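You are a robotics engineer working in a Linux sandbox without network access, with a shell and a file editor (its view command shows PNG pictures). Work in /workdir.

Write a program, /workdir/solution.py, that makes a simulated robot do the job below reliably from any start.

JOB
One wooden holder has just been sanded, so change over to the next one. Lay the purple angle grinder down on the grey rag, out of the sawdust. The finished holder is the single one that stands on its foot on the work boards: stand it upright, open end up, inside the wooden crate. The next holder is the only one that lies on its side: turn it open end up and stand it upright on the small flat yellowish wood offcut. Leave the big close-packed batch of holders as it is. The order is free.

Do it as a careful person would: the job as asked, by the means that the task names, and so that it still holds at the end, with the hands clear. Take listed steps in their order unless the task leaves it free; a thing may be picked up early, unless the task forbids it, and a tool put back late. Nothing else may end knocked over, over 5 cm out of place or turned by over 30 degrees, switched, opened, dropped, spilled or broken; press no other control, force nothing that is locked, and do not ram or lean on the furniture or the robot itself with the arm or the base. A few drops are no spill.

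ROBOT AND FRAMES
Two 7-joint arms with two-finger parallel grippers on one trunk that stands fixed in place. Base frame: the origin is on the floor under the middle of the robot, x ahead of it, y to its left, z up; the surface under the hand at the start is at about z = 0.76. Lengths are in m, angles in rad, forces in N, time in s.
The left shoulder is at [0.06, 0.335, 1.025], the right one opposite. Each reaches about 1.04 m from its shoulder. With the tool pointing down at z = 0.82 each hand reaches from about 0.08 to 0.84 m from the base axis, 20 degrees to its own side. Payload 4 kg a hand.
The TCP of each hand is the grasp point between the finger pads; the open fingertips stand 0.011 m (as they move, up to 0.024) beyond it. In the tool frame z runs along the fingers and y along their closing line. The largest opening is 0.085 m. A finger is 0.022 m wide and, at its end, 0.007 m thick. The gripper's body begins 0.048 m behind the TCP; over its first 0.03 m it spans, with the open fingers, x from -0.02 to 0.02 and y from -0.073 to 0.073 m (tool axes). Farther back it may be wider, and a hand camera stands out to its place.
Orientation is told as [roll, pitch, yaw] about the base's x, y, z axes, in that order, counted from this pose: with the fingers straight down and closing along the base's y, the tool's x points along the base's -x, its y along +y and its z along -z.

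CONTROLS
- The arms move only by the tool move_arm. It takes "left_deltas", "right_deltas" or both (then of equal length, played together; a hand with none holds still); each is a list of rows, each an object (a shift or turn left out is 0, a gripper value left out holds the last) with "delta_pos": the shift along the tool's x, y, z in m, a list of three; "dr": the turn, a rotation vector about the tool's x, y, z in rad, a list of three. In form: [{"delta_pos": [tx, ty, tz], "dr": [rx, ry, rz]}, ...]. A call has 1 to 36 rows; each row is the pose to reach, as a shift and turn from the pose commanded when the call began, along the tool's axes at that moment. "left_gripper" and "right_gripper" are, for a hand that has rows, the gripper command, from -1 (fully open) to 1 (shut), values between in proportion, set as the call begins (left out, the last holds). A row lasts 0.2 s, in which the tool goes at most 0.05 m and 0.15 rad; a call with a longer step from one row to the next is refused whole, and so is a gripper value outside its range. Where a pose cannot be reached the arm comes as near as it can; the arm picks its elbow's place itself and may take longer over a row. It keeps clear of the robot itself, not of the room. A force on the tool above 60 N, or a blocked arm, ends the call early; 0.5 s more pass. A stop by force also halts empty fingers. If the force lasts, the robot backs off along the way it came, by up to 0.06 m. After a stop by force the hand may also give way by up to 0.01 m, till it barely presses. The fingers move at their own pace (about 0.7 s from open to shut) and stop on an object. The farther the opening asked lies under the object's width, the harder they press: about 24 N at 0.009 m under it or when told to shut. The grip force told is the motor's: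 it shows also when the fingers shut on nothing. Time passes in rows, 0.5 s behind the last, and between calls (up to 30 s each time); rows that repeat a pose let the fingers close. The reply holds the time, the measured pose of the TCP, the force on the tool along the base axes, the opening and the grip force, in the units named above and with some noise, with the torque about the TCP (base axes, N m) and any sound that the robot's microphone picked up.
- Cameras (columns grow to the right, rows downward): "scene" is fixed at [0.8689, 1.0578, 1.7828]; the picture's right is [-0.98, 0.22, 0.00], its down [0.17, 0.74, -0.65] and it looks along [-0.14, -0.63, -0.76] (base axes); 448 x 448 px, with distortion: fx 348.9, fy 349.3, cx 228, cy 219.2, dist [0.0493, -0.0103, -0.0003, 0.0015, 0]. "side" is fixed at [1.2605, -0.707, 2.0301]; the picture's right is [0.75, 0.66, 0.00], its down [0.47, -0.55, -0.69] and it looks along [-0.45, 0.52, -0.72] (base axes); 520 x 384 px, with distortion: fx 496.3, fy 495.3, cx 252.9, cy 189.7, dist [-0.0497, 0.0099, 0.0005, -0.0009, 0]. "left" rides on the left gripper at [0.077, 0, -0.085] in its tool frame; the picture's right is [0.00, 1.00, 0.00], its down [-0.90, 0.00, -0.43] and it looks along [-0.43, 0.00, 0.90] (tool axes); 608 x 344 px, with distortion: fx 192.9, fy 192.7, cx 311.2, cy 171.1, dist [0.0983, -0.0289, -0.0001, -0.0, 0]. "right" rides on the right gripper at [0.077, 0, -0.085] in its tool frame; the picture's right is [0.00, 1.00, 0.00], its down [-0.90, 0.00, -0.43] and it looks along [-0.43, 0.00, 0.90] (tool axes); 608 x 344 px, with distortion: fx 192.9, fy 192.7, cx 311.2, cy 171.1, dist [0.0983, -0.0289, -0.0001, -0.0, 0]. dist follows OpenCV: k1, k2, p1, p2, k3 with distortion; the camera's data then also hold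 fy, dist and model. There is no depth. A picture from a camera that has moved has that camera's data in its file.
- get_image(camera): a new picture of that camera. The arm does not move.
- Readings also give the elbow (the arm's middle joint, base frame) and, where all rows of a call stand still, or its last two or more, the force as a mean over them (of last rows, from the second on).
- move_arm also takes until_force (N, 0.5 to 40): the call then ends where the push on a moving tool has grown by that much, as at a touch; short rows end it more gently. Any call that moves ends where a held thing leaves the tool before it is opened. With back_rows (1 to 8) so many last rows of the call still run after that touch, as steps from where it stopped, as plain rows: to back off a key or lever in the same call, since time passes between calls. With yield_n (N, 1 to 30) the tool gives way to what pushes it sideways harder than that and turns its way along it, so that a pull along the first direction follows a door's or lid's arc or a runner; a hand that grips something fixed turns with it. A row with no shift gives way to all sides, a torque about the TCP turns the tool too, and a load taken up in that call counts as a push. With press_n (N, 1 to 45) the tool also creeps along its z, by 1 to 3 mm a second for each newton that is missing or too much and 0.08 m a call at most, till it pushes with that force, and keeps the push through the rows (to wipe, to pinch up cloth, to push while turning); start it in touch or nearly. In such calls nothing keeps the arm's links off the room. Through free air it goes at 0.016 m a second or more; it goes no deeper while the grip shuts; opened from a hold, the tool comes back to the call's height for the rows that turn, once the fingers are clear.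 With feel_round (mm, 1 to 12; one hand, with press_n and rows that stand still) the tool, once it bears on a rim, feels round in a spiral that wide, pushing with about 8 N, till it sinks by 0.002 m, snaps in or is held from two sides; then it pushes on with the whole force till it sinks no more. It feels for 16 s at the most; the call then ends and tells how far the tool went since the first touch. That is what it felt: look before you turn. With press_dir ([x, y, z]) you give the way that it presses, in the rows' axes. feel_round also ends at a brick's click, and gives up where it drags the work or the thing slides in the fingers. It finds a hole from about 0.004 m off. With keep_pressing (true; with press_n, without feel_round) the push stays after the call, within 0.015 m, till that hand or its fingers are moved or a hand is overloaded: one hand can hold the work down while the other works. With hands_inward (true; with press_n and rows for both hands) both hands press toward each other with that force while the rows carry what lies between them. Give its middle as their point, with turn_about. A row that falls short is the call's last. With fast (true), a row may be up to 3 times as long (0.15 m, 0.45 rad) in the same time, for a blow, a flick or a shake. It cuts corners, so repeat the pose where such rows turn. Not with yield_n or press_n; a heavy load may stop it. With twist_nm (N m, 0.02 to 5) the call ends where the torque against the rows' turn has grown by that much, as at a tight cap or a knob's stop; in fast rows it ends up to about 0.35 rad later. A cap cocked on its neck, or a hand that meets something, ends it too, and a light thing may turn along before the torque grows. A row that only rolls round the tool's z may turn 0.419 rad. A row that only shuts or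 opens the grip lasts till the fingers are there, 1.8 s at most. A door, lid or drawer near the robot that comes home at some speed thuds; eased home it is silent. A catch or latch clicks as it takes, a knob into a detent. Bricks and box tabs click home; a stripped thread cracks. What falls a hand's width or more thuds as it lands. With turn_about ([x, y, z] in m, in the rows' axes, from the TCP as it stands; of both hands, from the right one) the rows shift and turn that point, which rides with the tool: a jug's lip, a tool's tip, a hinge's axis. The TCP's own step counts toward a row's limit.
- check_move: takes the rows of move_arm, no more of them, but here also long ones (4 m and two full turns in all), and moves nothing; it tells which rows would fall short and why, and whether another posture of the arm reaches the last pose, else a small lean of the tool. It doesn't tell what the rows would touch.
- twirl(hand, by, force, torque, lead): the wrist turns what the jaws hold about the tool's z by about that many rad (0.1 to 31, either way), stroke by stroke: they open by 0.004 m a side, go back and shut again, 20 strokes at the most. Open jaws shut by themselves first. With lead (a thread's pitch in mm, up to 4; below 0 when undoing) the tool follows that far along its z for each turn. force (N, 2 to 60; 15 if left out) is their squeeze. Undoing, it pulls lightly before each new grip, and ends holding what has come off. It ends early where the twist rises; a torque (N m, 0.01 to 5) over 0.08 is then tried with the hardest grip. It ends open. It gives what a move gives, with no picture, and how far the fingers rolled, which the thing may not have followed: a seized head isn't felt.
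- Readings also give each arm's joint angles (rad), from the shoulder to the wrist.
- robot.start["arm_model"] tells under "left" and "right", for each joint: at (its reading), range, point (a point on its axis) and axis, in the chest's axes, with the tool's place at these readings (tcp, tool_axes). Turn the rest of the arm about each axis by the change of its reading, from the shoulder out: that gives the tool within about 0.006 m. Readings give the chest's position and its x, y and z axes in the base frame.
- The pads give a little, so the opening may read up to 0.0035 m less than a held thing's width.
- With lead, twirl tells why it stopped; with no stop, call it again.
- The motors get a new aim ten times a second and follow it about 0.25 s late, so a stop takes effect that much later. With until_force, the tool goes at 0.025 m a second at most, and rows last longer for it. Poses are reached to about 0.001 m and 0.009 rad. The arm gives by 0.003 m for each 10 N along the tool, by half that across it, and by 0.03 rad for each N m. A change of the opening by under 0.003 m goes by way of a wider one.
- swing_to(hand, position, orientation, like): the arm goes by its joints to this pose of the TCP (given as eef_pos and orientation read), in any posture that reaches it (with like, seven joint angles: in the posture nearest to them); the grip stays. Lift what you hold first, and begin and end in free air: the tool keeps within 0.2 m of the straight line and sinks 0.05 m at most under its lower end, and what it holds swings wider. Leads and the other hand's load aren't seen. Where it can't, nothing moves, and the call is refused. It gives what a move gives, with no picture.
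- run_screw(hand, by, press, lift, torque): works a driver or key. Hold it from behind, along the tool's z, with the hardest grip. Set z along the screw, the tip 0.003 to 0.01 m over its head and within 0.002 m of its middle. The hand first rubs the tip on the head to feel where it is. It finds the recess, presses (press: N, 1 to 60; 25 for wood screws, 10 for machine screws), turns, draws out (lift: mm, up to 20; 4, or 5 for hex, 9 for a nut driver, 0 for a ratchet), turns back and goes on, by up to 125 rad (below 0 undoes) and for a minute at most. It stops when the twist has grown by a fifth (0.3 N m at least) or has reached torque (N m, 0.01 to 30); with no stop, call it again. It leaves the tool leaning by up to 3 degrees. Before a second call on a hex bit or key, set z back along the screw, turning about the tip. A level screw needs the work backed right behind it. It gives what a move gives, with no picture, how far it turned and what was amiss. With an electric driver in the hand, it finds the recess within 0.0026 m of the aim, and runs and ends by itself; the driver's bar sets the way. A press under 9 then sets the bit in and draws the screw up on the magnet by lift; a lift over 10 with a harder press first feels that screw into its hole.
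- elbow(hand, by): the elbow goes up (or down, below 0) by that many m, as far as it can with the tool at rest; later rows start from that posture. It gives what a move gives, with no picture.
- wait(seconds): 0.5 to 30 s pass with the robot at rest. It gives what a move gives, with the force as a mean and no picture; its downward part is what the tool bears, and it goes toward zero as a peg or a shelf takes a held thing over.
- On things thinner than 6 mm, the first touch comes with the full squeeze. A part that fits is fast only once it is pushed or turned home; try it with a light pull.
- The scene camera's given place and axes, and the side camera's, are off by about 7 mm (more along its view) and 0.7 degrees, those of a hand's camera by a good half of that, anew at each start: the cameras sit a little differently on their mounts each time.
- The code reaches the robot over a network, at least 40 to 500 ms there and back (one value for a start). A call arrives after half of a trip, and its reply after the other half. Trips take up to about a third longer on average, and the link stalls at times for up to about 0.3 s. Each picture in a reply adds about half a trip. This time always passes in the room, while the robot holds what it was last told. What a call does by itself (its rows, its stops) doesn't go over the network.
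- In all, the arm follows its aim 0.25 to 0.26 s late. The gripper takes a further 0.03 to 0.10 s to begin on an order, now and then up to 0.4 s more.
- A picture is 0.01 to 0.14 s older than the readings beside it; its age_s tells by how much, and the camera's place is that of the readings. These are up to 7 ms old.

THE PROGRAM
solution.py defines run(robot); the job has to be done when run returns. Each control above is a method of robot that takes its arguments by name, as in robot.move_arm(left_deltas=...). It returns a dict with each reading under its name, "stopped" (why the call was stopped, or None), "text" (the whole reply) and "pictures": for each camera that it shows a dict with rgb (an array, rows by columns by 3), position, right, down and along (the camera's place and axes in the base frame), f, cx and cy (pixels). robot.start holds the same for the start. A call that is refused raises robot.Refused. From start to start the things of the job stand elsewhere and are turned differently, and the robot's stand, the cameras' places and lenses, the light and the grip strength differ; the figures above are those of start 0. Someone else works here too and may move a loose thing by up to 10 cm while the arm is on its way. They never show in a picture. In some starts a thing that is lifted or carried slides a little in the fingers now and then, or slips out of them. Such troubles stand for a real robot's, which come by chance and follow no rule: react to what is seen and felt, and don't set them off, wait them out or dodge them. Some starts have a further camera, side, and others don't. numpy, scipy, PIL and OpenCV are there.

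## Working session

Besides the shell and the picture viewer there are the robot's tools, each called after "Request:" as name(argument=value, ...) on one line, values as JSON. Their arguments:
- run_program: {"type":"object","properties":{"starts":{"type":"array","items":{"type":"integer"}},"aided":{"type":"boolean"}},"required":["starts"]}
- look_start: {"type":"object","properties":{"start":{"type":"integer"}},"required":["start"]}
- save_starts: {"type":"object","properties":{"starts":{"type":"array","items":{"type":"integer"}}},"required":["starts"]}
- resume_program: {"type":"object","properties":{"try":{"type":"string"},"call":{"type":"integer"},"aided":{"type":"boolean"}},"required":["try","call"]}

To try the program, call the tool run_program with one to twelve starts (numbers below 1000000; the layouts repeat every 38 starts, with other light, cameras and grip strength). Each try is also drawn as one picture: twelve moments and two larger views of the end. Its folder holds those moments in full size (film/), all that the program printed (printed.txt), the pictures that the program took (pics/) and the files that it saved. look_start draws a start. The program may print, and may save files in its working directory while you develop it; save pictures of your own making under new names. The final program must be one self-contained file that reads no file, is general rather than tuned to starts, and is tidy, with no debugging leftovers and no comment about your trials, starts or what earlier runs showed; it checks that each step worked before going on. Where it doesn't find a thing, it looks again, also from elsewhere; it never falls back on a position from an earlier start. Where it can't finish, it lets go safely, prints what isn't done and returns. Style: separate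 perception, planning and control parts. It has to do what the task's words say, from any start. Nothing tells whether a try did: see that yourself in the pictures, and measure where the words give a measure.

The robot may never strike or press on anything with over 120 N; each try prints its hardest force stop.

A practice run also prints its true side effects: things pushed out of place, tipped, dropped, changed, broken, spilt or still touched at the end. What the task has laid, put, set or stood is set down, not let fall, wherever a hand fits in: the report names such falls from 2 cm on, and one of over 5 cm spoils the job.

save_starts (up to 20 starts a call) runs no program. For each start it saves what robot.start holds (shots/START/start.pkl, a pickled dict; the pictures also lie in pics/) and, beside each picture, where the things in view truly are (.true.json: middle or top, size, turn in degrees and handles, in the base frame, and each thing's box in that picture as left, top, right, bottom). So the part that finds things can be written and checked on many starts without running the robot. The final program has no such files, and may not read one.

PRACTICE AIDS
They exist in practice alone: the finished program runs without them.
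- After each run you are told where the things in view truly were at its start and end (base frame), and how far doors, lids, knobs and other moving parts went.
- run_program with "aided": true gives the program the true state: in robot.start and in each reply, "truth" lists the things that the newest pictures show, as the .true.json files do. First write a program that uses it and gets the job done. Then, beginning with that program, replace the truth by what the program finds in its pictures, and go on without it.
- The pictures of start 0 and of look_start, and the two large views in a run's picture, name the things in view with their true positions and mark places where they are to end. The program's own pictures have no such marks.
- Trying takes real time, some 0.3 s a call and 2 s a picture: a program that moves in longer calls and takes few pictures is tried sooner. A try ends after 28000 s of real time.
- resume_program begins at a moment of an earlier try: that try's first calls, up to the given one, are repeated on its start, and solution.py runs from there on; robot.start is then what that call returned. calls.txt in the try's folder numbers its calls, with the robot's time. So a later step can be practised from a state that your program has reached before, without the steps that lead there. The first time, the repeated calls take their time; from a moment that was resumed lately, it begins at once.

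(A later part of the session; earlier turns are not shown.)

```bash
cd /workdir && cat src/56_grinder* src/60_arm* src/70_look*
```

```text
# =============================================================================
# Planning: moving the grinder
# =============================================================================

GRINDER_BALANCE = 0.030        # its centre of weight, along its axis
GRINDER_WEIGHT = 15.5          # N
GRINDER_CARRY_HEIGHT = 0.070   # above where it lies
GRINDER_BEARINGS = np.array([GRINDER_PAD, (GRINDER_TAIL + 0.025, 0, 0), (GRINDER_NECK, 0, 0)])
CORD_BALLS = np.array([(GRINDER_TAIL - back, 0, 0, radius) for back, radius in ((0.03, 0.02), (0.07, 0.04))])


def axis_frame(grinder):
    """The grinder's frame without its roll about its own axis."""
    return flat_pose(*grinder.p, grinder.yaw)


def grinder_grips(grinder, spots):
    """Grips across the body at these spots along it, in the grinder's frame, with their costs.

    A steeper lean would bring the palm onto the switch."""
    grips, costs = [], []
    for along, lean, tip, roll in itertools.product(spots, deg((-10, 0, 10, 15, 20, 24, 28)), deg((0, -8, 8)), (0, np.pi)):
        grips.append(Pose((along, 0, 0), turn([tip, 0, 0]) @ tool_axes(0.0, lean, roll)))
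        costs.append(ramp(lean, deg(15), deg(30)) ** 2 + 3 * abs(tip) + 0.3 * (roll > 0) + 5 * abs(along - spots[0]))
    return grinder.inverse() @ axis_frame(grinder) @ Pose.stack(grips), np.array(costs)


def carrying_grips(grinder):
    """At the centre of weight, or just behind the switch if that has rolled to the side."""
    switch_aside = abs(grinder.R[2, 2]) < 0.75
    return grinder_grips(grinder, [0.012 if switch_aside else GRINDER_BALANCE])


def carrying_cost(reach, tools, boxes):
    spare = np.minimum(reach.payload(tools), reach.payload(tools.shifted(GRINDER_CARRY_HEIGHT * UP))) - GRINDER_WEIGHT
    return access_cost(reach, tools, boxes) + tightness(spare, 1.0, 3.0)


def plan_grinder_placing(reach, scene, grips):
    """For each grip, the cost and the grinder's pose of its best placing.

    As much of it as may be lies on the cloth. Its tail stays on the side it comes from, or the cord would sweep the rag."""
    targets, costs = [], []
    for spin, dx, dy in itertools.product(deg(np.arange(-70, 91, 10)), *[np.linspace(-0.02, 0.02, 5)] * 2):
        target = Pose((*(scene.rag.middle + (dx, dy)), scene.ground + GRINDER_LYING_HEIGHT),
                      scene.grinder.spun(spin).R)
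        margins = [cv2.pointPolygonTest(scene.rag.outline, (x, y), True) for x, y, _ in target.place(GRINDER_BEARINGS)]
        targets.append(target)
        cord_drawn = gap(*(pose.place((GRINDER_TAIL, 0, 0)) for pose in (target, scene.grinder)))
        costs.append(0.2 * abs(spin) + 15 * cord_drawn + 2000 * (dx * dx + dy * dy)
                     + ramp(np.array(margins), 0.015, -0.035).sum())
    targets, things = Pose.stack(targets), scene.boxes("grinder", "rag", "bench")
    costs += (tightness(clearance(targets, GRINDER_BALLS, things), 0.012, 0.05)
              + 2 * ramp(clearance(targets, CORD_BALLS, things), 0.04, -0.02))
    cost = carrying_cost(reach, targets[:, None] @ grips, scene.boxes("grinder", "rag")) + costs[:, None]
    return cost.min(0), targets[cost.argmin(0)]


def plan_grinder_slide(reach, scene):
    """A slide that brings the grinder near enough for the arm to lift it."""
    lifts, lift_cost = carrying_grips(scene.grinder)

    def onward_cost(targets):
        return np.min(carrying_cost(reach, targets[:, None] @ lifts, scene.boxes("grinder")) + lift_cost, 1)

    grips, costs = grinder_grips(scene.grinder, [GRINDER_BALANCE - 0.02, -0.01, -0.035])
    picks = scene.grinder @ grips
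    costs += access_cost(reach, picks, scene.boxes("grinder", "rag"))
    return plan_slide(reach, scene, "grinder", GRINDER_BALLS, picks, costs, onward_cost)


def plan_grinder(reach, scene):
    """The next transfer of the grinder: onto the rag if the arm can lift it where it lies, else a slide."""
    grips, cost = carrying_grips(scene.grinder)
    picks = scene.grinder @ grips
    cost += carrying_cost(reach, picks, scene.boxes("grinder", "rag"))
    if not np.isfinite(cost).any():
        return plan_grinder_slide(reach, scene)
    place_cost, targets = plan_grinder_placing(reach, scene, grips)
    grip = np.argmin(cost + place_cost)
    if not np.isfinite(cost[grip] + place_cost[grip]):
        raise NoPlan("the rag cannot be reached with the grinder")
    return Transfer(picks[grip], targets[grip], "place")


# =============================================================================
# Control
# =============================================================================

TOOL_DOWN = np.diag([-1.0, 1.0, -1.0])
ROW_SHIFT, ROW_TURN = 0.030, 0.10
CALL_ROWS = 30
CALL_SIZE = 13          # in full-sized rows: the elbow sags as the tool moves, and is raised between calls
SWING_HEIGHT = 1.18
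JAM_FORCE = 30.0        # N: more than any load here asks for


class Shortfall(Trouble):
    """The arm cannot follow a way in its present posture."""


class Arm:
    """One arm with its gripper and camera, and its latest readings."""

    def __init__(self, robot, side):
        self.robot, self.side = robot, side
        self.reach = Reach(robot.start, side)
        self.home = Pose((0.45, 0.46 * self.reach.mirror, 1.20), tool_axes(0.0, deg(30)))
        self.mount = Pose()
        self.shut = False
        self._read(robot.start)

    def _read(self, reply):
        def reading(name):
            return np.array(reply[f"{self.side}_{name}"], float)

        axes = Rotation.from_euler("xyz", reading("orientation")).as_matrix() @ TOOL_DOWN
        self.pose, self.joints, self.elbow = Pose(reading("eef_pos"), axes), reading("joint angles"), reading("elbow")
        self.force = reading("mean force" if f"{self.side}_mean force" in reply else "force")
        self.width = float(reading("width"))
        self.stopped = reply.get("stopped")

    def _command(self, control, **arguments):
        try:
            self._read(control(**arguments))
        except self.robot.Refused as refusal:
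            raise Shortfall(f"the robot refused: {refusal}") from refusal

    def _rows(self, poses):
        return {f"{self.side}_deltas": [{"delta_pos": self.pose.local(pose.p).tolist(),
                                         "dr": rotvec_of(self.pose.R.T @ pose.R).tolist()} for pose in poses]}

    def _straight(self, goal):
        return self.reach.within(between(self.pose, goal, np.linspace(0, 1, 40)))

    @staticmethod
    def _calls(leg, pace):
        """The leg cut into calls, each an array of poses for rows that ease in and out."""
        spins = Rotation.from_matrix(leg.R)
        sizes = np.maximum(np.linalg.norm(np.diff(leg.p, axis=0), axis=1) / ROW_SHIFT,
                           (spins[1:] * spins[:-1].inv()).magnitude() / ROW_TURN) / pace
        progress = np.r_[0, np.cumsum(sizes + 1e-6)]
        calls = int(np.ceil(progress[-1] / min(CALL_ROWS, CALL_SIZE / pace)))
        rows = np.arange(int(np.ceil(progress[-1] / calls)) + 2)
        speeds = np.minimum(1, np.minimum(rows + 1, len(rows) - rows) / 2.5)
        for call in range(calls):
            at = np.minimum((call + np.cumsum(speeds) / speeds.sum()) / calls, 1) * progress[-1]
            yield Pose(np.transpose([np.interp(at, progress, v) for v in leg.p.T]),
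                       Slerp(progress, spins)(at).as_matrix())

    def _check_stop(self):
        if self.stopped:
            raise Trouble(f"the arm was stopped: {self.stopped}")

    def _run(self, poses, **manner):
        start = self.pose
        self._command(self.robot.move_arm, **self._rows(poses), **manner)
        self._check_stop()
        if np.linalg.norm(self.force) > JAM_FORCE:
            self.pose = poses[-1]    # rows count from the commanded pose
            self._command(self.robot.move_arm, **self._rows([*poses[-2::-1], start]))
            raise Trouble("the hand has run into something")
        if np.linalg.norm(self.pose.p - poses[-1].p) > 0.025 or angle_between(self.pose, poses[-1]) > 0.2:
            raise Shortfall("the arm fell short")

    def move(self, goal, pace=1.0):
        for poses in self._calls(self._straight(goal), pace):
            self._run(poses)

    def shift(self, by, pace=1.0):
        self.move(self.pose.shifted(by), pace)

    def stroke(self, by, force):
        """Shifts the tool while it presses downwards with this force."""
        for poses in self._calls(self._straight(self.pose.shifted(by)), 0.2):
            self._run(poses.shifted((self.pose.p[2] - poses.p[0, 2]) * UP), press_n=force,
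                      press_dir=(-self.pose.R[2]).tolist())

    def feel_towards(self, goal, force, pace=0.2):
        """Creeps to the goal; tells whether a touch of that force ended the move."""
        for poses in self._calls(self._straight(goal), pace):
            self._command(self.robot.move_arm, until_force=force, **self._rows(poses))
            if self.stopped:
                return True
        return False

    def _check_way(self, poses):
        try:
            reply = self.robot.check_move(**self._rows(poses))
        except self.robot.Refused as refusal:
            raise Shortfall(f"the robot refused: {refusal}") from refusal
        if any("fall short" in key for key in reply):
            raise Shortfall("the arm would fall short")

    def _raise_elbow(self):
        if np.linalg.norm(self.elbow - self.reach.elbow(self.pose)) > 0.06:
            try:
                self._command(self.robot.elbow, hand=self.side, by=0.3)
            except Shortfall:
                return
            self._check_stop()

    def _follow(self, legs, pace):
        for leg in legs:
            if np.linalg.norm(leg.p - self.pose.p, axis=1).max() > 0.002 or angle_between(leg[-1], self.pose) > 0.015:
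                for poses in self._calls(leg, pace):
                    self._check_way(poses)
                    self._run(poses)
                    self._raise_elbow()

    def high(self, pose):
        return self.reach.within(pose.shifted(max(SWING_HEIGHT - pose.p[2], 0) * UP), 0.03)

    def swing(self, goal):
        """Goes by its joints into the posture with the elbow up. Both ends must be high above the bench."""
        self._command(self.robot.swing_to, hand=self.side, position=goal.p.tolist(),
                      orientation=Rotation.from_matrix(goal.R @ TOOL_DOWN).as_euler("xyz").tolist(),
                      like=self.reach.joints(goal).tolist())
        self._check_stop()

    def _unwind(self, goal, balls, boxes, pace):
        """Rises, and swings into a fresh posture above the goal; by way of home if it has to."""
        ways = [[self._straight(clear), self.reach.within(between(clear, self.high(clear), np.linspace(0, 1, 20)))]
                for clear in (self.pose, self.pose.backed(0.06))]
        try:
            self._follow(max(ways, key=lambda legs: min(0.02, *(clearance(leg, balls, boxes).min() for leg in legs))), pace)
        except Shortfall:
            with suppress(Shortfall):
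                self.move(self.high(self.pose), 0.5)
            if self.pose.p[2] < SWING_HEIGHT - 0.05:
                raise
        try:
            self.swing(self.high(goal))
        except Shortfall:
            with suppress(Shortfall):
                self._follow([self._straight(Pose(self.home.p, self.pose.R))], pace)
            self.swing(self.home)

    def travel(self, goal, balls, boxes, above, then=None, pace=1.0):
        """Goes to the goal clear of the boxes, in a posture from which the pose `then` can be reached."""
        wound_up = abs(self.joints[2]) > 1.9 and not self.shut
        for attempt in range(3):
            with suppress(Shortfall):
                if attempt or wound_up:
                    self._unwind(goal, balls, boxes, pace)
                self._follow(plan_route(self.reach, self.pose, self.joints, goal, balls, boxes, above), pace)
                if then is not None:
                    self._check_way(between(goal, then, (0.5, 1)))
                return
        raise Trouble("the arm cannot get there")

    def set_fingers(self, shut):
        self.shut = shut
        self._command(self.robot.move_arm, **self._rows([self.pose] * 5), **{f"{self.side}_gripper": 1 if shut else -1})

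    def pause(self):
        """Lets the fingers settle, and reads them anew."""
        self._command(self.robot.wait, seconds=0.5)

    def sink(self, by):
        """Goes a small step down and stays there a moment, for a steady reading of the force."""
        self._command(self.robot.move_arm, **self._rows([self.pose.shifted(-by * UP)] * 4))

    def look(self, load=None):
        """A view from the hand's camera; `load` are the balls of a held thing that hides part of it."""
        picture = self.robot.get_image(camera=self.side)["pictures"][self.side]
        balls = hand_balls(self.width)
        view = View(picture, balls if load is None else np.vstack([balls, load]))
        view.pose = view.given @ self.mount
        return view


# =============================================================================
# Looking about: the camera is taken to where the scene needs checking
# =============================================================================

# Tool places (x, y, z, heading, lean, roll; degrees) from which the left hand's camera covers the bench.
SURVEY = [(0.42, 0.50, 1.14, -40, 20, 0), (0.40, 0.65, 1.12, 40, 20, 0), (0.55, 0.85, 1.12, 20, 35, 0),
          (0.72, 0.65, 1.20, 10, 50, 0), (0.72, 0.35, 1.20, 35, 45, 0), (0.82, 0.22, 1.12, -10, 50, 0),
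          (0.70, -0.02, 1.10, -5, 40, -30), (0.52, 0.18, 1.12, -50, 25, 0)]
SECOND_SURVEY = [(0.45, 0.30, 1.15, 0, 20, 0), (0.70, 0.10, 1.15, -30, 40, 0), (0.90, 0.35, 1.15, 0, 60, 0),
                 (0.85, 0.70, 1.18, 25, 60, 0), (0.62, 0.75, 1.15, 60, 35, 0), (0.48, 0.55, 1.15, 10, 20, 0)]

MODELS = {"crate": CRATE_WIRES, "offcut": OFFCUT_WIRES, "finished": HOLDER_WIRES, "next": HOLDER_WIRES,
          "grinder": GRINDER_BODY}
LEAST_SCORE = {"crate": 0.25, "offcut": 0.35, "finished": 0.27, "next": 0.27, "grinder": 0.25}
LEEWAY = {"crate": 0.015, "offcut": 0.008, "finished": 0.015, "next": 0.015, "grinder": 0.022}
COVERS = {"offcut": ("next", HOLDER_BALLS), "rag": ("grinder", GRINDER_BALLS)}


def beyond_doubt(name, sighting):
    return sighting is not None and sighting.score > 1.55 * LEAST_SCORE[name]


def trusted(name, sighting):
    if sighting is None or sighting.score < LEAST_SCORE[name]:
        raise Trouble(f"the {NAMES[name]} is not seen")
    return sighting.pose


class Lookout:
    """Keeps the scene up to date. `load` are the balls of a thing in the hand, if there is one."""

    def __init__(self, arm):
        self.arm = arm
        self.scene = None
        self.held = None

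    def _views_from(self, tools, name=None, load=None):
        arm, scene, views = self.arm, self.scene, []
        boxes, above = ([], 0.0) if scene is None else (scene.boxes(self.held), search_height(scene, name))
        for tool in tools:
            with suppress(Trouble):
                arm.travel(tool, whole_hand(arm.width, load), boxes, above)
                views.append(arm.look(load))
        return views or [arm.look(load)]

    def _tour(self, places, name=None, load=None):
        return self._views_from([Pose(place[:3], tool_axes(*deg(place[3:]))) for place in places], name, load)

    def _close_views(self, scene, name, count, load=None):
        """Views of a thing from near by, without what may have been put on it."""
        arm = self.arm
        tools = plan_viewpoints(arm.reach, arm.joints, scene, name, count, arm.width, load)
        views = self._views_from(tools, name, load)
        if name in COVERS and load is None:
            cover, balls = COVERS[name]
            return [view.screened(balls_in(getattr(scene, cover), balls)) for view in views]
        return views

    def survey(self):
        views = self._tour(SURVEY)
        try:
            self._first_scene(views)
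        except Trouble:
            self._first_scene(views + self._tour(SECOND_SURVEY))

    def _first_scene(self, views):
        self.arm.mount, ground = calibrate(views)
        crate = trusted("crate", find_crate(views, ground))
        bench = BenchMap(views, ground, crate)
        rag = find_rag(views, ground, crate, bench)
        if rag is None:
            raise Trouble("the rag is not seen")
        holders = [trusted(name, next((sighting for sighting in find_holders(views, ground, stance, crate=crate)
                                       if not in_crate(crate, sighting.pose.p)), None))
                   for name, stance in (("finished", "standing"), ("next", "lying"))]
        self.scene = Scene(ground, crate, *holders, trusted("offcut", find_offcut(views, ground, crate=crate)),
                           trusted("grinder", find_grinder(views, ground, crate=crate)), rag, bench)

    def _find(self, name, views, near):
        scene = self.scene
        if name == "crate":
            return find_crate(views, scene.ground, near)
        if name == "offcut":
            return find_offcut(views, scene.ground, near, scene.crate)
        if name == "grinder":
            return find_grinder(views, scene.ground, near, scene.crate)
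        return self._find_holder(name, views, near)

    def _find_holder(self, name, views, near):
        """The holder that is not the other one, on the boards, in the crate, or on the offcut or the rag."""
        crate, ground = self.scene.crate, self.scene.ground
        other = self.scene.next if name == "finished" else self.scene.finished
        found = [sighting for rise, stance in itertools.product((0.0, CRATE_FLOOR, OFFCUT_HEIGHT), STANCES)
                 for sighting in find_holders(views, ground + rise, stance, near, crate, 4)
                 if gap(sighting.pose.p, other.p) > 0.05
                 and clearance(sighting.pose, HOLDER_BALLS, crate_boxes(crate)) > -0.012]
        best = best_of(found)
        if beyond_doubt(name, best) or best is None:
            return best
        leaning = best_of(fit_leaning_holder(views, sighting.pose, crate)
                          for sighting in sorted(found, key=lambda sighting: -sighting.score)[:4])
        return leaning if leaning.score > best.score + 0.07 else best

    def locate(self, name, load=None):
        """Looks for a thing where it was last and, unless it is plain to see there, all over the bench."""
        views = self._close_views(self.scene, name, 3, load)
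        sighting = self._find(name, views, getattr(self.scene, name).p)
        if not beyond_doubt(name, sighting):
            guess = self._find(name, views + self._tour(SECOND_SURVEY, name, load), None)
            if guess is not None:
                views = self._close_views(replace(self.scene, **{name: guess.pose}), name, 3, load)
                sighting = best_of([sighting, self._find(name, views, guess.pose.p)])
        setattr(self.scene, name, trusted(name, sighting))

    def confirm(self, name, load=None, views=None):
        """Whether a picture from here shows a thing where it was; of a holder, notes where exactly."""
        known, crate = getattr(self.scene, name), None if name == "crate" else self.scene.crate
        sighting = MODELS[name].track(views or [self.arm.look(load)], known, crate)
        if sighting.score < LEAST_SCORE[name] or gap(sighting.pose.p, known.p) > LEEWAY[name]:
            return False
        if name in HOLDERS:
            setattr(self.scene, name, sighting.pose)
        return True

    def inspect(self, name):
        """Goes to see whether a thing is still where it was, and finds it if not."""
        if not self.confirm(name, views=self._close_views(self.scene, name, 1)):
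            self.locate(name)

    def locate_rag(self):
        scene = self.scene
        rag = find_rag(self._close_views(scene, "rag", 2), scene.ground, scene.crate, scene.bench, scene.rag.middle)
        if rag is None:
            views = self._tour(SURVEY)
            scene.bench = BenchMap(views, scene.ground, scene.crate)
            rag = find_rag(views, scene.ground, scene.crate, scene.bench)
        if rag is None:
            raise Trouble("the rag is not seen")
        scene.rag = rag
```

```bash
cd /workdir && cat src/75_handling* src/80_job*; cat dev/lib.py dev/rec.py
```

```text
# =============================================================================
# Handling: taking, carrying and setting down, checked by sight and touch
# =============================================================================

HOVER = 0.030           # a holder is held this high over its place for a last look
SAG = 0.020             # more room over the light offcut, for a holder that slides down in the fingers on the way
HOLDING_WIDTH = 0.045   # fingers that have come closer than this have lost their grip
PINCHING_WIDTH = 0.003  # down to this they may still have caught a holder by one wall


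def squared(in_hand):
    """A holder's pose in the tool's frame once the pads have squared and centred it."""
    across = np.argmax(np.abs(in_hand.R[1, :2]))
    axis = np.cross(in_hand.R[:, across] * np.sign(in_hand.R[1, across]), (0, 1, 0))
    sine = max(np.linalg.norm(axis), 1e-9)
    straightened = Pose(R=turn(axis / sine * np.arcsin(sine))) @ in_hand
    return Pose(straightened.p * (1, 0, 1), straightened.R)


def fallen(name, pose, ground):
    """A thing as it would lie on the boards under this pose."""
    if name == "grinder":
        return Pose((*pose.p[:2], ground + GRINDER_LYING_HEIGHT), pose.R)
    return holder_pose("lying", *pose.p[:2], heading_of(pose.z), ground)


class Handler:
    """The working hand, with what it holds."""

    def __init__(self, arm, lookout):
        self.arm, self.lookout = arm, lookout
        self.in_hand = None     # the held thing's pose in the tool's frame
        self.held_look = None
        self.dropped = set()    # things that have slipped out and not been set down since

    @property
    def scene(self):
        return self.lookout.scene

    @property
    def held(self):
        return self.lookout.held

    def load(self):
        if self.held is None:
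            return None
        return balls_in(self.in_hand, GRINDER_BALLS if self.held == "grinder" else HOLDER_BALLS)

    def travel(self, goal, then=None, pace=1.0):
        """A load is kept low, so that a slip does little harm; the empty hand keeps above all loose things."""
        scene = self.scene
        above = scene.ground + (0.0 if self.held else 2 * HOLDER_HALF)
        boxes = scene.boxes(self.held) + (offcut_boxes(scene.offcut.shifted(SAG * UP)) if self.held else [])
        self.arm.travel(self.arm.reach.within(goal), whole_hand(self.arm.width, self.load()), boxes, above - 0.008,
                        then, pace)

    def tool_for(self, target):
        return target @ self.in_hand.inverse()

    def still_holds(self):
        """Whether the thing is still between the fingers; notes where it is, or where it may have fallen."""
        name = self.held
        if name is not None:
            pose = self.arm.pose @ self.in_hand
            if self.arm.width < HOLDING_WIDTH:
                pose, self.lookout.held = fallen(name, pose, self.scene.ground), None
                self.dropped.add(name)
            setattr(self.scene, name, pose)
        return self.held is not None

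    def check_hold(self):
        name = self.held
        if not self.still_holds():
            raise Trouble(f"the {NAMES[name]} has slipped out of the fingers")

    def grasp(self, name, pick):
        """Shuts the fingers on a thing, after a last look at it."""
        arm = self.arm
        grip = getattr(self.scene, name).inverse() @ pick
        self.travel(pick.backed(APPROACH), then=pick)
        if not self.lookout.confirm(name):
            raise Trouble(f"the {NAMES[name]} is no longer where it was")
        pick = getattr(self.scene, name) @ grip
        arm.move(pick.backed(0.07), 0.5)
        if arm.feel_towards(pick, 4.0):
            raise Trouble(f"the fingers touched something on the way to the {NAMES[name]}")
        arm.set_fingers(shut=True)
        if not HOLDING_WIDTH < arm.width < MAX_OPENING - 0.005:
            raise Trouble(f"the fingers missed the {NAMES[name]}")
        self.lookout.held, self.in_hand = name, arm.pose.inverse() @ getattr(self.scene, name)

    def release(self):
        """Opens the fingers and backs out along them."""
        if self.still_holds():
            self.dropped.discard(self.held)
        self.arm.set_fingers(shut=False)
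        self.lookout.held = None
        self.arm.move(self.arm.pose.backed(APPROACH), 0.4)

    def let_go_safely(self):
        """Frees the hand after trouble: sets down what it holds, a holder if need be on a bare spot."""
        arm, name = self.arm, self.held
        arm.pause()
        if self.still_holds() and name != "grinder" and not over_a_rest(self.scene, name):
            stance = "standing" if stance_of(getattr(self.scene, name)) == "standing" else "lying"
            with suppress(Trouble):
                self.put_holder(lambda reach, scene: resting_places(reach, scene, name, stance))
        if arm.shut and arm.width > PINCHING_WIDTH:
            if name == "grinder":
                self.lower_grinder()
            else:
                arm.feel_towards(arm.pose.shifted((self.scene.ground - arm.pose.p[2]) * UP), 2.5, 0.12)
            self.release()
        elif arm.shut:
            arm.set_fingers(shut=False)

    # ---- holders

    def look_at_held_holder(self):
        arm = self.arm
        view = arm.look()
        arm.pause()
        self.check_hold()
        sighting = self.held_look.find(view, arm.pose, self.in_hand)
        if sighting.score < 0.22:
            raise Trouble("the holder's seat in the fingers is not seen")
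        self.in_hand = arm.pose.inverse() @ sighting.pose

    def drag_holder(self, name, touch, target):
        """Presses on a lying holder with the shut fingers and draws it along."""
        arm = self.arm
        arm.set_fingers(shut=True)
        self.travel(touch.backed(0.05), then=touch)
        if not arm.feel_towards(touch.backed(0.01), 3.0) and not arm.feel_towards(touch.shifted(-0.015 * UP), 3.0, 0.1):
            raise Trouble(f"the fingers missed the {NAMES[name]}")
        arm.stroke(target.p - getattr(self.scene, name).p, 10.0)
        setattr(self.scene, name, target)
        arm.move(arm.pose.backed(APPROACH).shifted(0.02 * UP), 0.4)
        arm.set_fingers(shut=False)

    def slide_holder(self, target):
        """Moves the held holder just clear of the boards, turned as it is, and sets it down again."""
        arm = self.arm
        end = arm.pose.shifted(target.p - getattr(self.scene, self.held).p)
        arm.shift(0.015 * UP, 0.3)
        arm.move(end.shifted(0.015 * UP), 0.4)
        self.check_hold()
        arm.feel_towards(end.shifted(-0.015 * UP), 2.5, 0.08)
        self.release()

    def take_holder(self, name, pick):
        self.grasp(name, pick)
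        self.in_hand = squared(self.in_hand)
        self.held_look = HeldHolder(self.arm.look(), self.arm.pose @ self.in_hand)
        self.arm.shift(HOVER * UP, 0.4)
        self.look_at_held_holder()
        if not firmly_seated(self.in_hand):
            raise Trouble("the holder has slid to the ends of the fingers")

    def put_holder(self, places_of, support=None):
        """Sets the held holder down at the best of the places, after a look at their support."""
        def best_target():
            places = places_of(self.arm.reach, self.scene)
            return plan_placing(self.arm.reach, self.arm.joints, self.scene, self.held, places, self.in_hand.inverse())

        if support is not None:
            self.look_at_support(support, self.tool_for(best_target()))
        for _ in range(3):
            target, seat = best_target(), self.in_hand
            self.travel(self.tool_for(target.shifted(HOVER * UP)), then=self.tool_for(target), pace=0.6)
            self.look_at_held_holder()
            if angle_between(seat, self.in_hand) < deg(5) and np.linalg.norm(seat.p - self.in_hand.p) < 0.008:
                break
        self.set_down(target)

    def look_at_support(self, support, tool):
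        arm = self.arm
        balls, boxes = whole_hand(arm.width, self.load()), self.scene.boxes(self.held)
        inner = plan_drawing_in(arm.reach, arm.pose, balls, boxes)
        if gap(inner.p, arm.pose.p) > 0.01:
            arm.move(inner, 0.6)
        self.travel(plan_glance(arm.reach, arm.joints, self.scene, support, tool, balls, boxes), pace=0.8)
        self.look_at_held_holder()
        if not self.lookout.confirm(support, self.load()):
            self.lookout.locate(support, self.load())
            self.look_at_held_holder()

    def set_down(self, target):
        arm, name, tool = self.arm, self.held, self.tool_for(target)
        arm.move(tool.shifted(HOVER * UP), 0.4)
        touched = arm.feel_towards(tool.shifted(-0.018 * UP), 2.5, 0.08)
        self.check_hold()
        if not touched or arm.pose.p[2] - tool.p[2] > 0.022:
            arm.shift(HOVER * UP, 0.4)
            raise Trouble("the holder did not meet its support where it should")
        self.release()
        setattr(self.scene, name, target)

    # ---- crate

    def shift_crate(self, shift):
        """Slides the crate with the shut fingers, drawing or pushing it by its near wall; tells how far they went."""
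        arm = self.arm
        tool, way = hand_at_wall(arm.reach, self.scene, shift), unit(shift)
        arm.set_fingers(shut=True)
        self.travel(tool.shifted(0.07 * UP), then=tool)
        if not self.lookout.confirm("crate") or arm.feel_towards(tool, 4.0):
            raise Trouble("the crate is no longer where it was")
        arm.feel_towards(tool.shifted(0.03 * way), 3.5, 0.1)
        touch = arm.pose
        with suppress(Trouble):
            arm.shift(shift + (0.012 if in_crate(self.scene.crate, tool.p) else 0.002) * way, 0.2)
        went = (arm.pose.p - touch.p) * (1, 1, 0)
        arm.shift(-0.015 * way, 0.5)
        arm.shift(0.08 * UP, 0.5)
        arm.set_fingers(shut=False)
        return went

    # ---- grinder

    def slide_grinder(self, target):
        """Slides it along the boards, taking a part of its weight."""
        self.arm.shift((target.p - self.scene.grinder.p) * (1, 1, 0) + 0.003 * UP, 0.3)
        self.check_hold()
        self.lower_grinder()
        self.release()

    def carry_grinder(self, target):
        arm = self.arm
        arm.shift(GRINDER_CARRY_HEIGHT * UP, 0.3)
        self.check_hold()
        arm.move(self.tool_for(target).shifted(GRINDER_CARRY_HEIGHT * UP), 0.5)
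        self.check_hold()
        self.lower_grinder()
        self.release()

    def lower_grinder(self):
        """Lowers it until the hand is rid of its weight."""
        arm = self.arm
        lowest = self.scene.ground + GRINDER_LYING_HEIGHT - 0.012
        if arm.pose.p[2] > lowest + 0.035:
            arm.feel_towards(arm.pose.shifted((lowest - arm.pose.p[2]) * UP), 6.0, 0.12)
        for _ in range(40):
            if arm.force[2] > -1.5 or arm.pose.p[2] < lowest - 0.02:
                break
            arm.sink(np.clip(-arm.force[2] / 3500, 0.002, 0.004))


# =============================================================================
# The job
# =============================================================================

ROUNDS = 3
MOVES_PER_STEP = 16


@dataclass
class Step:
    thing: str
    concerns: tuple     # what has to be looked at again after trouble, in this order
    goal: str
    advance: object     # makes one move towards the goal
    in_place: object


class Job:
    """The steps of the change-over, each carried on until the pictures show it done."""

    def __init__(self, robot):
        self.arm, self.idle_arm = Arm(robot, "left"), Arm(robot, "right")
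        self.lookout = Lookout(self.arm)
        self.hand = Handler(self.arm, self.lookout)
        self.crate_drawn = np.zeros(3)
        self.steps = [
            Step("finished", ("crate", "finished"), "standing the finished holder in the crate",
                 self.move_finished, self.finished_in_crate),
            Step("crate", ("crate",), "pushing the crate back", self.push_crate_back, self.crate_in_place),
            Step("next", ("next", "offcut"), "standing the next holder on the offcut",
                 self.move_next, self.next_on_offcut),
            Step("grinder", ("grinder",), "laying the grinder on the rag", self.move_grinder, self.grinder_on_rag)]

    @property
    def scene(self):
        return self.lookout.scene

    def move_holder(self, name, places_of, support):
        """One transfer of a holder; the support, if one is named, is looked at on the way."""
        hand, reach = self.hand, self.arm.reach
        transfer = plan_holder(reach, self.scene, name, places_of(reach, self.scene))
        if transfer.kind == "drag":
            hand.drag_holder(name, transfer.pick, transfer.target)
        elif transfer.kind == "slide":
            hand.grasp(name, transfer.pick)
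            hand.slide_holder(transfer.target)
        else:
            hand.take_holder(name, transfer.pick)
            if transfer.kind == "rest":
                hand.put_holder(lambda reach, scene: Places(Pose.stack([transfer.target]), np.zeros(1)))
            else:
                hand.put_holder(places_of, support)
            if self.lookout.confirm(name):
                return
        self.lookout.locate(name)

    def move_crate(self, shift):
        before = self.scene
        went = self.hand.shift_crate(shift)
        self.lookout.scene = with_crate_at(before, before.crate.shifted(went))
        try:
            self.lookout.locate("crate")
        finally:
            self.crate_drawn += self.scene.crate.p - before.crate.p
            self.lookout.scene = with_crate_at(before, self.scene.crate)

    def move_finished(self):
        shift = plan_crate_pull(self.arm.reach, self.scene)
        if shift.any():
            self.move_crate(shift)
        else:
            inside = in_crate(self.scene.crate, self.scene.finished.p)
            self.move_holder("finished", crate_places, None if inside else "crate")

    def finished_in_crate(self):
        return upright(self.scene.finished) and in_crate(self.scene.crate, self.scene.finished.p)

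    def push_crate_back(self):
        self.move_crate(-self.crate_drawn)

    def crate_in_place(self):
        return np.linalg.norm(self.crate_drawn) < 0.025

    def move_next(self):
        self.move_holder("next", offcut_places, "offcut")

    def next_on_offcut(self):
        holder = self.scene.next
        return (upright(holder) and gap(holder.p, self.scene.offcut.p) < 0.015
                and holder.p[2] - HOLDER_HALF > self.scene.ground + OFFCUT_HEIGHT / 2)

    def move_grinder(self):
        transfer = plan_grinder(self.arm.reach, self.scene)
        self.hand.grasp("grinder", transfer.pick)
        if transfer.kind == "slide":
            self.hand.slide_grinder(transfer.target)
        else:
            self.hand.carry_grinder(transfer.target)
        self.lookout.locate("grinder")
        self.lookout.locate_rag()

    def grinder_on_rag(self):
        return gap(self.scene.grinder.p, self.scene.rag.middle) < 0.045

    def is_done(self, step):
        """A thing that has fallen into its place has yet to be set down there."""
        return self.scene is not None and step.in_place() and step.thing not in self.hand.dropped

    def work_on(self, step):
        for _ in range(MOVES_PER_STEP):
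            if self.is_done(step):
                return
            try:
                step.advance()
            except NoPlan:
                raise
            except Trouble as trouble:
                print(f"Trouble with {step.goal}: {trouble}.")
                self.hand.let_go_safely()
                for name in step.concerns:
                    look = self.lookout.locate if name == step.thing else self.lookout.inspect
                    look(name)

    def undone(self):
        return [step for step in self.steps if not self.is_done(step)]

    def work(self):
        for arm in (self.arm, self.idle_arm):
            arm.move(arm.high(arm.pose))
        for arm in (self.idle_arm, self.arm):
            arm.swing(arm.home)
        self.lookout.survey()
        for _ in range(ROUNDS):
            for step in self.steps:
                try:
                    self.work_on(step)
                except Trouble as trouble:
                    print(f"Putting off {step.goal}: {trouble}.")
                    self.hand.let_go_safely()
            for name in HOLDERS:
                self.lookout.inspect(name)
            if not self.undone():
                return

    def run(self):
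        try:
            self.work()
        except Exception as error:    # whatever has gone wrong, the hand has to let go
            print(f"Giving up: {error}.")
        if self.scene is not None:
            with suppress(Trouble):
                self.hand.let_go_safely()
                self.hand.travel(self.arm.home)
        for step in self.undone():
            print(f"Not done: {step.goal}.")


def run(robot):
    Job(robot).run()
import sys,pickle,time,glob,os
for _f in sorted(glob.glob('/workdir/src/*.py')): exec(compile(open(_f).read(),_f,'exec'))
def tr(truth,name,f=lambda t:True):
    for t in truth:
        if t['name']==name and f(t): return t
def overlay(v,items,scale=1):
    im=cv2.resize(np.ascontiguousarray(v.rgb[...,::-1]).astype(np.uint8),None,fx=scale,fy=scale,interpolation=cv2.INTER_CUBIC)
    for W,pose in items:
        P=pose.place(W.points); s=v.pose.p-P
        vis=np.maximum((W.faces@pose.R.T*s).sum(1),(W.other_faces@pose.R.T*s).sum(1))>0
        for q in (v.project(P[vis])+0.5)*scale-0.5: cv2.circle(im,(int(round(q[0])),int(round(q[1]))),0 if scale<2 else 1,(0,255,0),-1)
    return im
def survey(f):
    D=pickle.load(open(f,'rb'))
    V=[View(s['pic'],hand_balls(0.085)) for s in D['shots'] if s['hand']=='left']
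    c=f+'.cal'
    if os.path.exists(c): p,R,z=pickle.load(open(c,'rb')); M=Pose(p,R)
    else: M,z=calibrate(V); pickle.dump((M.p,M.R,z),open(c,'wb'))
    for v in V: v.pose=v.given@M
    T=D['start']['truth']+sum((s['truth'] for s in D['shots']),[])
    return V,M,z,T,D
sys.path.insert(0,'/workdir/dev')
class FakeBench:
    def __init__(s,bare,off): s.bare,s.off=bare,off
    def margin(s,p): p=np.asarray(p)[...,:2]-s.off; return np.minimum(np.minimum(p[...,0]-0.325,1.13-p[...,0]),1.05-p[...,1])
def true_scene(s):
    import summ
    T=summ.truth(s); z=0.782
    c=tr(T,'crate'); h=tr(T,'rough wooden holder',lambda t:t['tilt']<30); l=tr(T,'rough wooden holder',lambda t:t['tilt']>30); o=tr(T,'wood offcut'); g=tr(T,'angle grinder'); r=tr(T,'grey rag')
    G=Grid((-0.15,0.15),(-0.2,0.15),0.004); rag=G.points(0)[...,:2].reshape(-1,2); O=(np.array([[.725,.086],[.695,.205],[.645,.28],[.535,.275],[.511,.043]])-[.6,.189]).astype(np.float32); rag=np.array([p for p in rag if cv2.pointPolygonTest(O,tuple(p),False)>0])+r['centre'][:2]; rag=Rag(cv2.convexHull(rag.astype(np.float32)),np.array(r['centre'][:2])+[0.006,-0.005])
    off=np.array(l['centre'][:2])-[0.635,0.82]
    bare=Grid((0.38,1.1),(0.1,0.95),0.032).points(0)[...,:2].reshape(-1,2)+off
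    S=Scene(z,flat_pose(*c['top'][:2],z,deg(c['yaw'])),holder_pose('standing',*h['centre'][:2],deg(h['yaw']),z),holder_pose('lying',*l['centre'][:2],deg(110),z),flat_pose(*o['centre'][:2],z,deg(o['yaw'])),flat_pose(*g['centre'],deg(-4)),rag,FakeBench(bare,off))
    return S,pickle.load(open(f'/workdir/shots/{s}/start.pkl','rb'))
def ld(tool): return f"({tool.p[0]:.2f},{tool.p[1]:.2f},{tool.p[2]:.2f} h{np.degrees(heading_of(tool.z)):.0f} l{np.degrees(np.arccos(-tool.z[2])):.0f}{'^' if tool.R[2,0]>0 else 'v'})"
class Log:
    def __init__(self,run):
        f=f'/workdir/runs/{run}/log.pkl'; D=pickle.load(open(f,'rb')); self.start=D['start']; self.log=D['log']; self.run=run
        self.pics=[i for i,(n,k,r) in enumerate(self.log,1) if n=='get_image']
        c=f+'.cal'
        if os.path.exists(c): p,R,self.z=pickle.load(open(c,'rb')); self.M=Pose(p,R)
        else:
            self.M=Pose(); self.M,self.z=calibrate([self.view(i) for i in self.pics[:8]]); pickle.dump((self.M.p,self.M.R,self.z),open(c,'wb'))
    def reading(self,i):
        for n,k,r in self.log[:i][::-1]:
            if isinstance(r,dict) and 'left_eef_pos' in r: return r
    def tool(self,i):
        r=self.reading(i); return Pose(r['left_eef_pos'],Rotation.from_euler('xyz',r['left_orientation']).as_matrix()@TOOL_DOWN)
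    def picture(self,i): return self.log[i-1][2]['pictures']['left']
    def view(self,i,**k):
        v=View(self.picture(i),hand_balls(self.reading(i)['left_width']),**k); v.pose=v.given@self.M; return v
    def truth(self,i): return self.log[i-1][2].get('truth') or []
def sheet(ims,cols,f='/workdir/pics/sheet.png'):
    ims=list(ims)
    while len(ims)%cols: ims.append(ims[0]*0)
    cv2.imwrite(f,np.vstack([np.hstack(ims[i:i+cols]) for i in range(0,len(ims),cols)]))


# ---- dev tail: record calls
import pickle as _pk
class _Rec:
    def __init__(self, robot):
        self._r=robot; self.start=robot.start; self.Refused=robot.Refused; self.log=[]; self.truth=list(robot.start.get('truth') or []); self.t=0; self.last=[]
    def __getattr__(self,name):
        f=getattr(self._r,name)
        def call(**kw):
            try: r=f(**kw)
            except self._r.Refused as e:
                self.log.append((name,kw,str(e))); print('   REFUSED',name,e); raise
            self.log.append((name,kw,r)); self.t=r.get('time_s',self.t)
            if r.get('truth'): self.truth=list(r['truth'])+self.truth; self.last=list(r['truth'])
            if r.get('stopped') and 'until_force' not in kw: print('   STOP',len(self.log),name,r['stopped'])
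            if name=='check_move' and any('fall short' in k for k in r): print('   CHECK',len(self.log),r['text'][28:150].replace('\n',' '))
            for k in r:
                if 'sound' in k or 'heard' in k: print('   SOUND',len(self.log),k,r[k])
            return r
        return call
def tr(truth,name,f=lambda t:True):
    for t in truth:
        if t['name']==name and f(t): return t
def ld(tool): return f"({tool.p[0]:.3f},{tool.p[1]:.3f},{tool.p[2]:.3f} h{np.degrees(heading_of(tool.z)):.0f} l{np.degrees(np.arccos(np.clip(-tool.z[2],-1,1))):.0f}{'^' if tool.R[2,0]>0 else 'v'})"
_run=run
def run(robot):
    rec=_Rec(robot); _R[0]=rec
    try: _run(rec)
    finally: _pk.dump(dict(start=dict(robot.start),log=rec.log),open('log.pkl','wb'))
def _trace():
    import time
    def err(name,pose,rec):
        key={'finished':'rough wooden holder','next':'rough wooden holder','offcut':'wood offcut','grinder':'angle grinder','crate':'crate'}[name]
        T=[t for t in rec.last if t['name']==key]
        if not T: return ''
        c=lambda t:np.array(t.get('centre',t.get('top')))
        t=min(T,key=lambda t:np.linalg.norm(c(t)-pose.p))
        return f" err{np.round((pose.p-c(t))*1000).astype(int).tolist()} tilt {np.degrees(np.arccos(np.clip(pose.z[2],-1,1))):.0f}/{t.get('tilt')}"
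    def wrapm(cls,m,fmt):
        f=getattr(cls,m)
        def g(self,*a,**k):
            r=f(self,*a,**k); print(f'{len(_R[0].log):4d}',m,fmt(self,r,*a,**k)); return r
        setattr(cls,m,g)
    def wrapf(n,fmt):
        f=globals()[n]
        def g(*a,**k):
            r=f(*a,**k); s=fmt(r,*a,**k)
            if s is not None: print(f'{len(_R[0].log):4d}',n,s)
            return r
        globals()[n]=g
    sure=trusted
    def _sure(name,s):
        print(f'{len(_R[0].log):4d} see',name,None if s is None else f'{s.score:.2f} {s.pose.p.round(3)}'+err(name,s.pose,_R[0])); return sure(name,s)
    globals()['trusted']=_sure
    wrapm(Model,'track',lambda self,r,v,p,c=None:f"{r.score:.2f} d{np.round((r.pose.p-p.p)*1000).astype(int).tolist()}"+err({id(CRATE_WIRES):'crate',id(OFFCUT_WIRES):'offcut',id(GRINDER_BODY):'grinder'}.get(id(self),'next'),r.pose,_R[0]))
    wrapm(HeldHolder,'find',lambda self,r,v,t,h:f"{r.score:.2f} d{np.round((r.pose.p-(t@h).p)*1000).astype(int).tolist()} {np.degrees(angle_between(r.pose,t@h)):.0f}deg"+err('next',r.pose,_R[0]))
    wrapf('plan_holder',lambda r,re,S,n,*a:f'{ld(r.pick)} skew {np.degrees(np.arccos(np.abs((r.pick.inverse()@getattr(S,n)).R[1,:2]).max().clip(0,1))):.0f} -> {r.target.p.round(3)} {r.kind}')
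    wrapf('plan_grinder',lambda r,*a:f'{ld(r.pick)} -> {r.target.p.round(3)} {r.kind}')
    wrapf('plan_crate_pull',lambda r,*a:r.round(3) if r.any() else None)
    wrapf('find_rag',lambda r,*a:None if r is None else f'{r.middle.round(3)} area {cv2.contourArea(r.outline):.3f}')
    wrapm(Arm,'feel_towards',lambda self,r,g,*a:f'{r} left {np.linalg.norm(g.p-self.pose.p)*1000:.0f}mm {ld(self.pose)}')
    wrapm(Handler,'grasp',lambda self,r,n,p:f'{self.arm.width}')
    wrapm(Arm,'swing',lambda self,r,g:ld(g))
_R=[None]; _trace()
import builtins as _b
_out=open('trace.txt','w')
def print(*a):
    _b.print(*a,file=_out,flush=True)
    if str(a[0]).startswith(('Putt','Giv','Try','Trou','Not','   STOP','   REF','   SOU')): _b.print(len(_R[0].log),*a)
```

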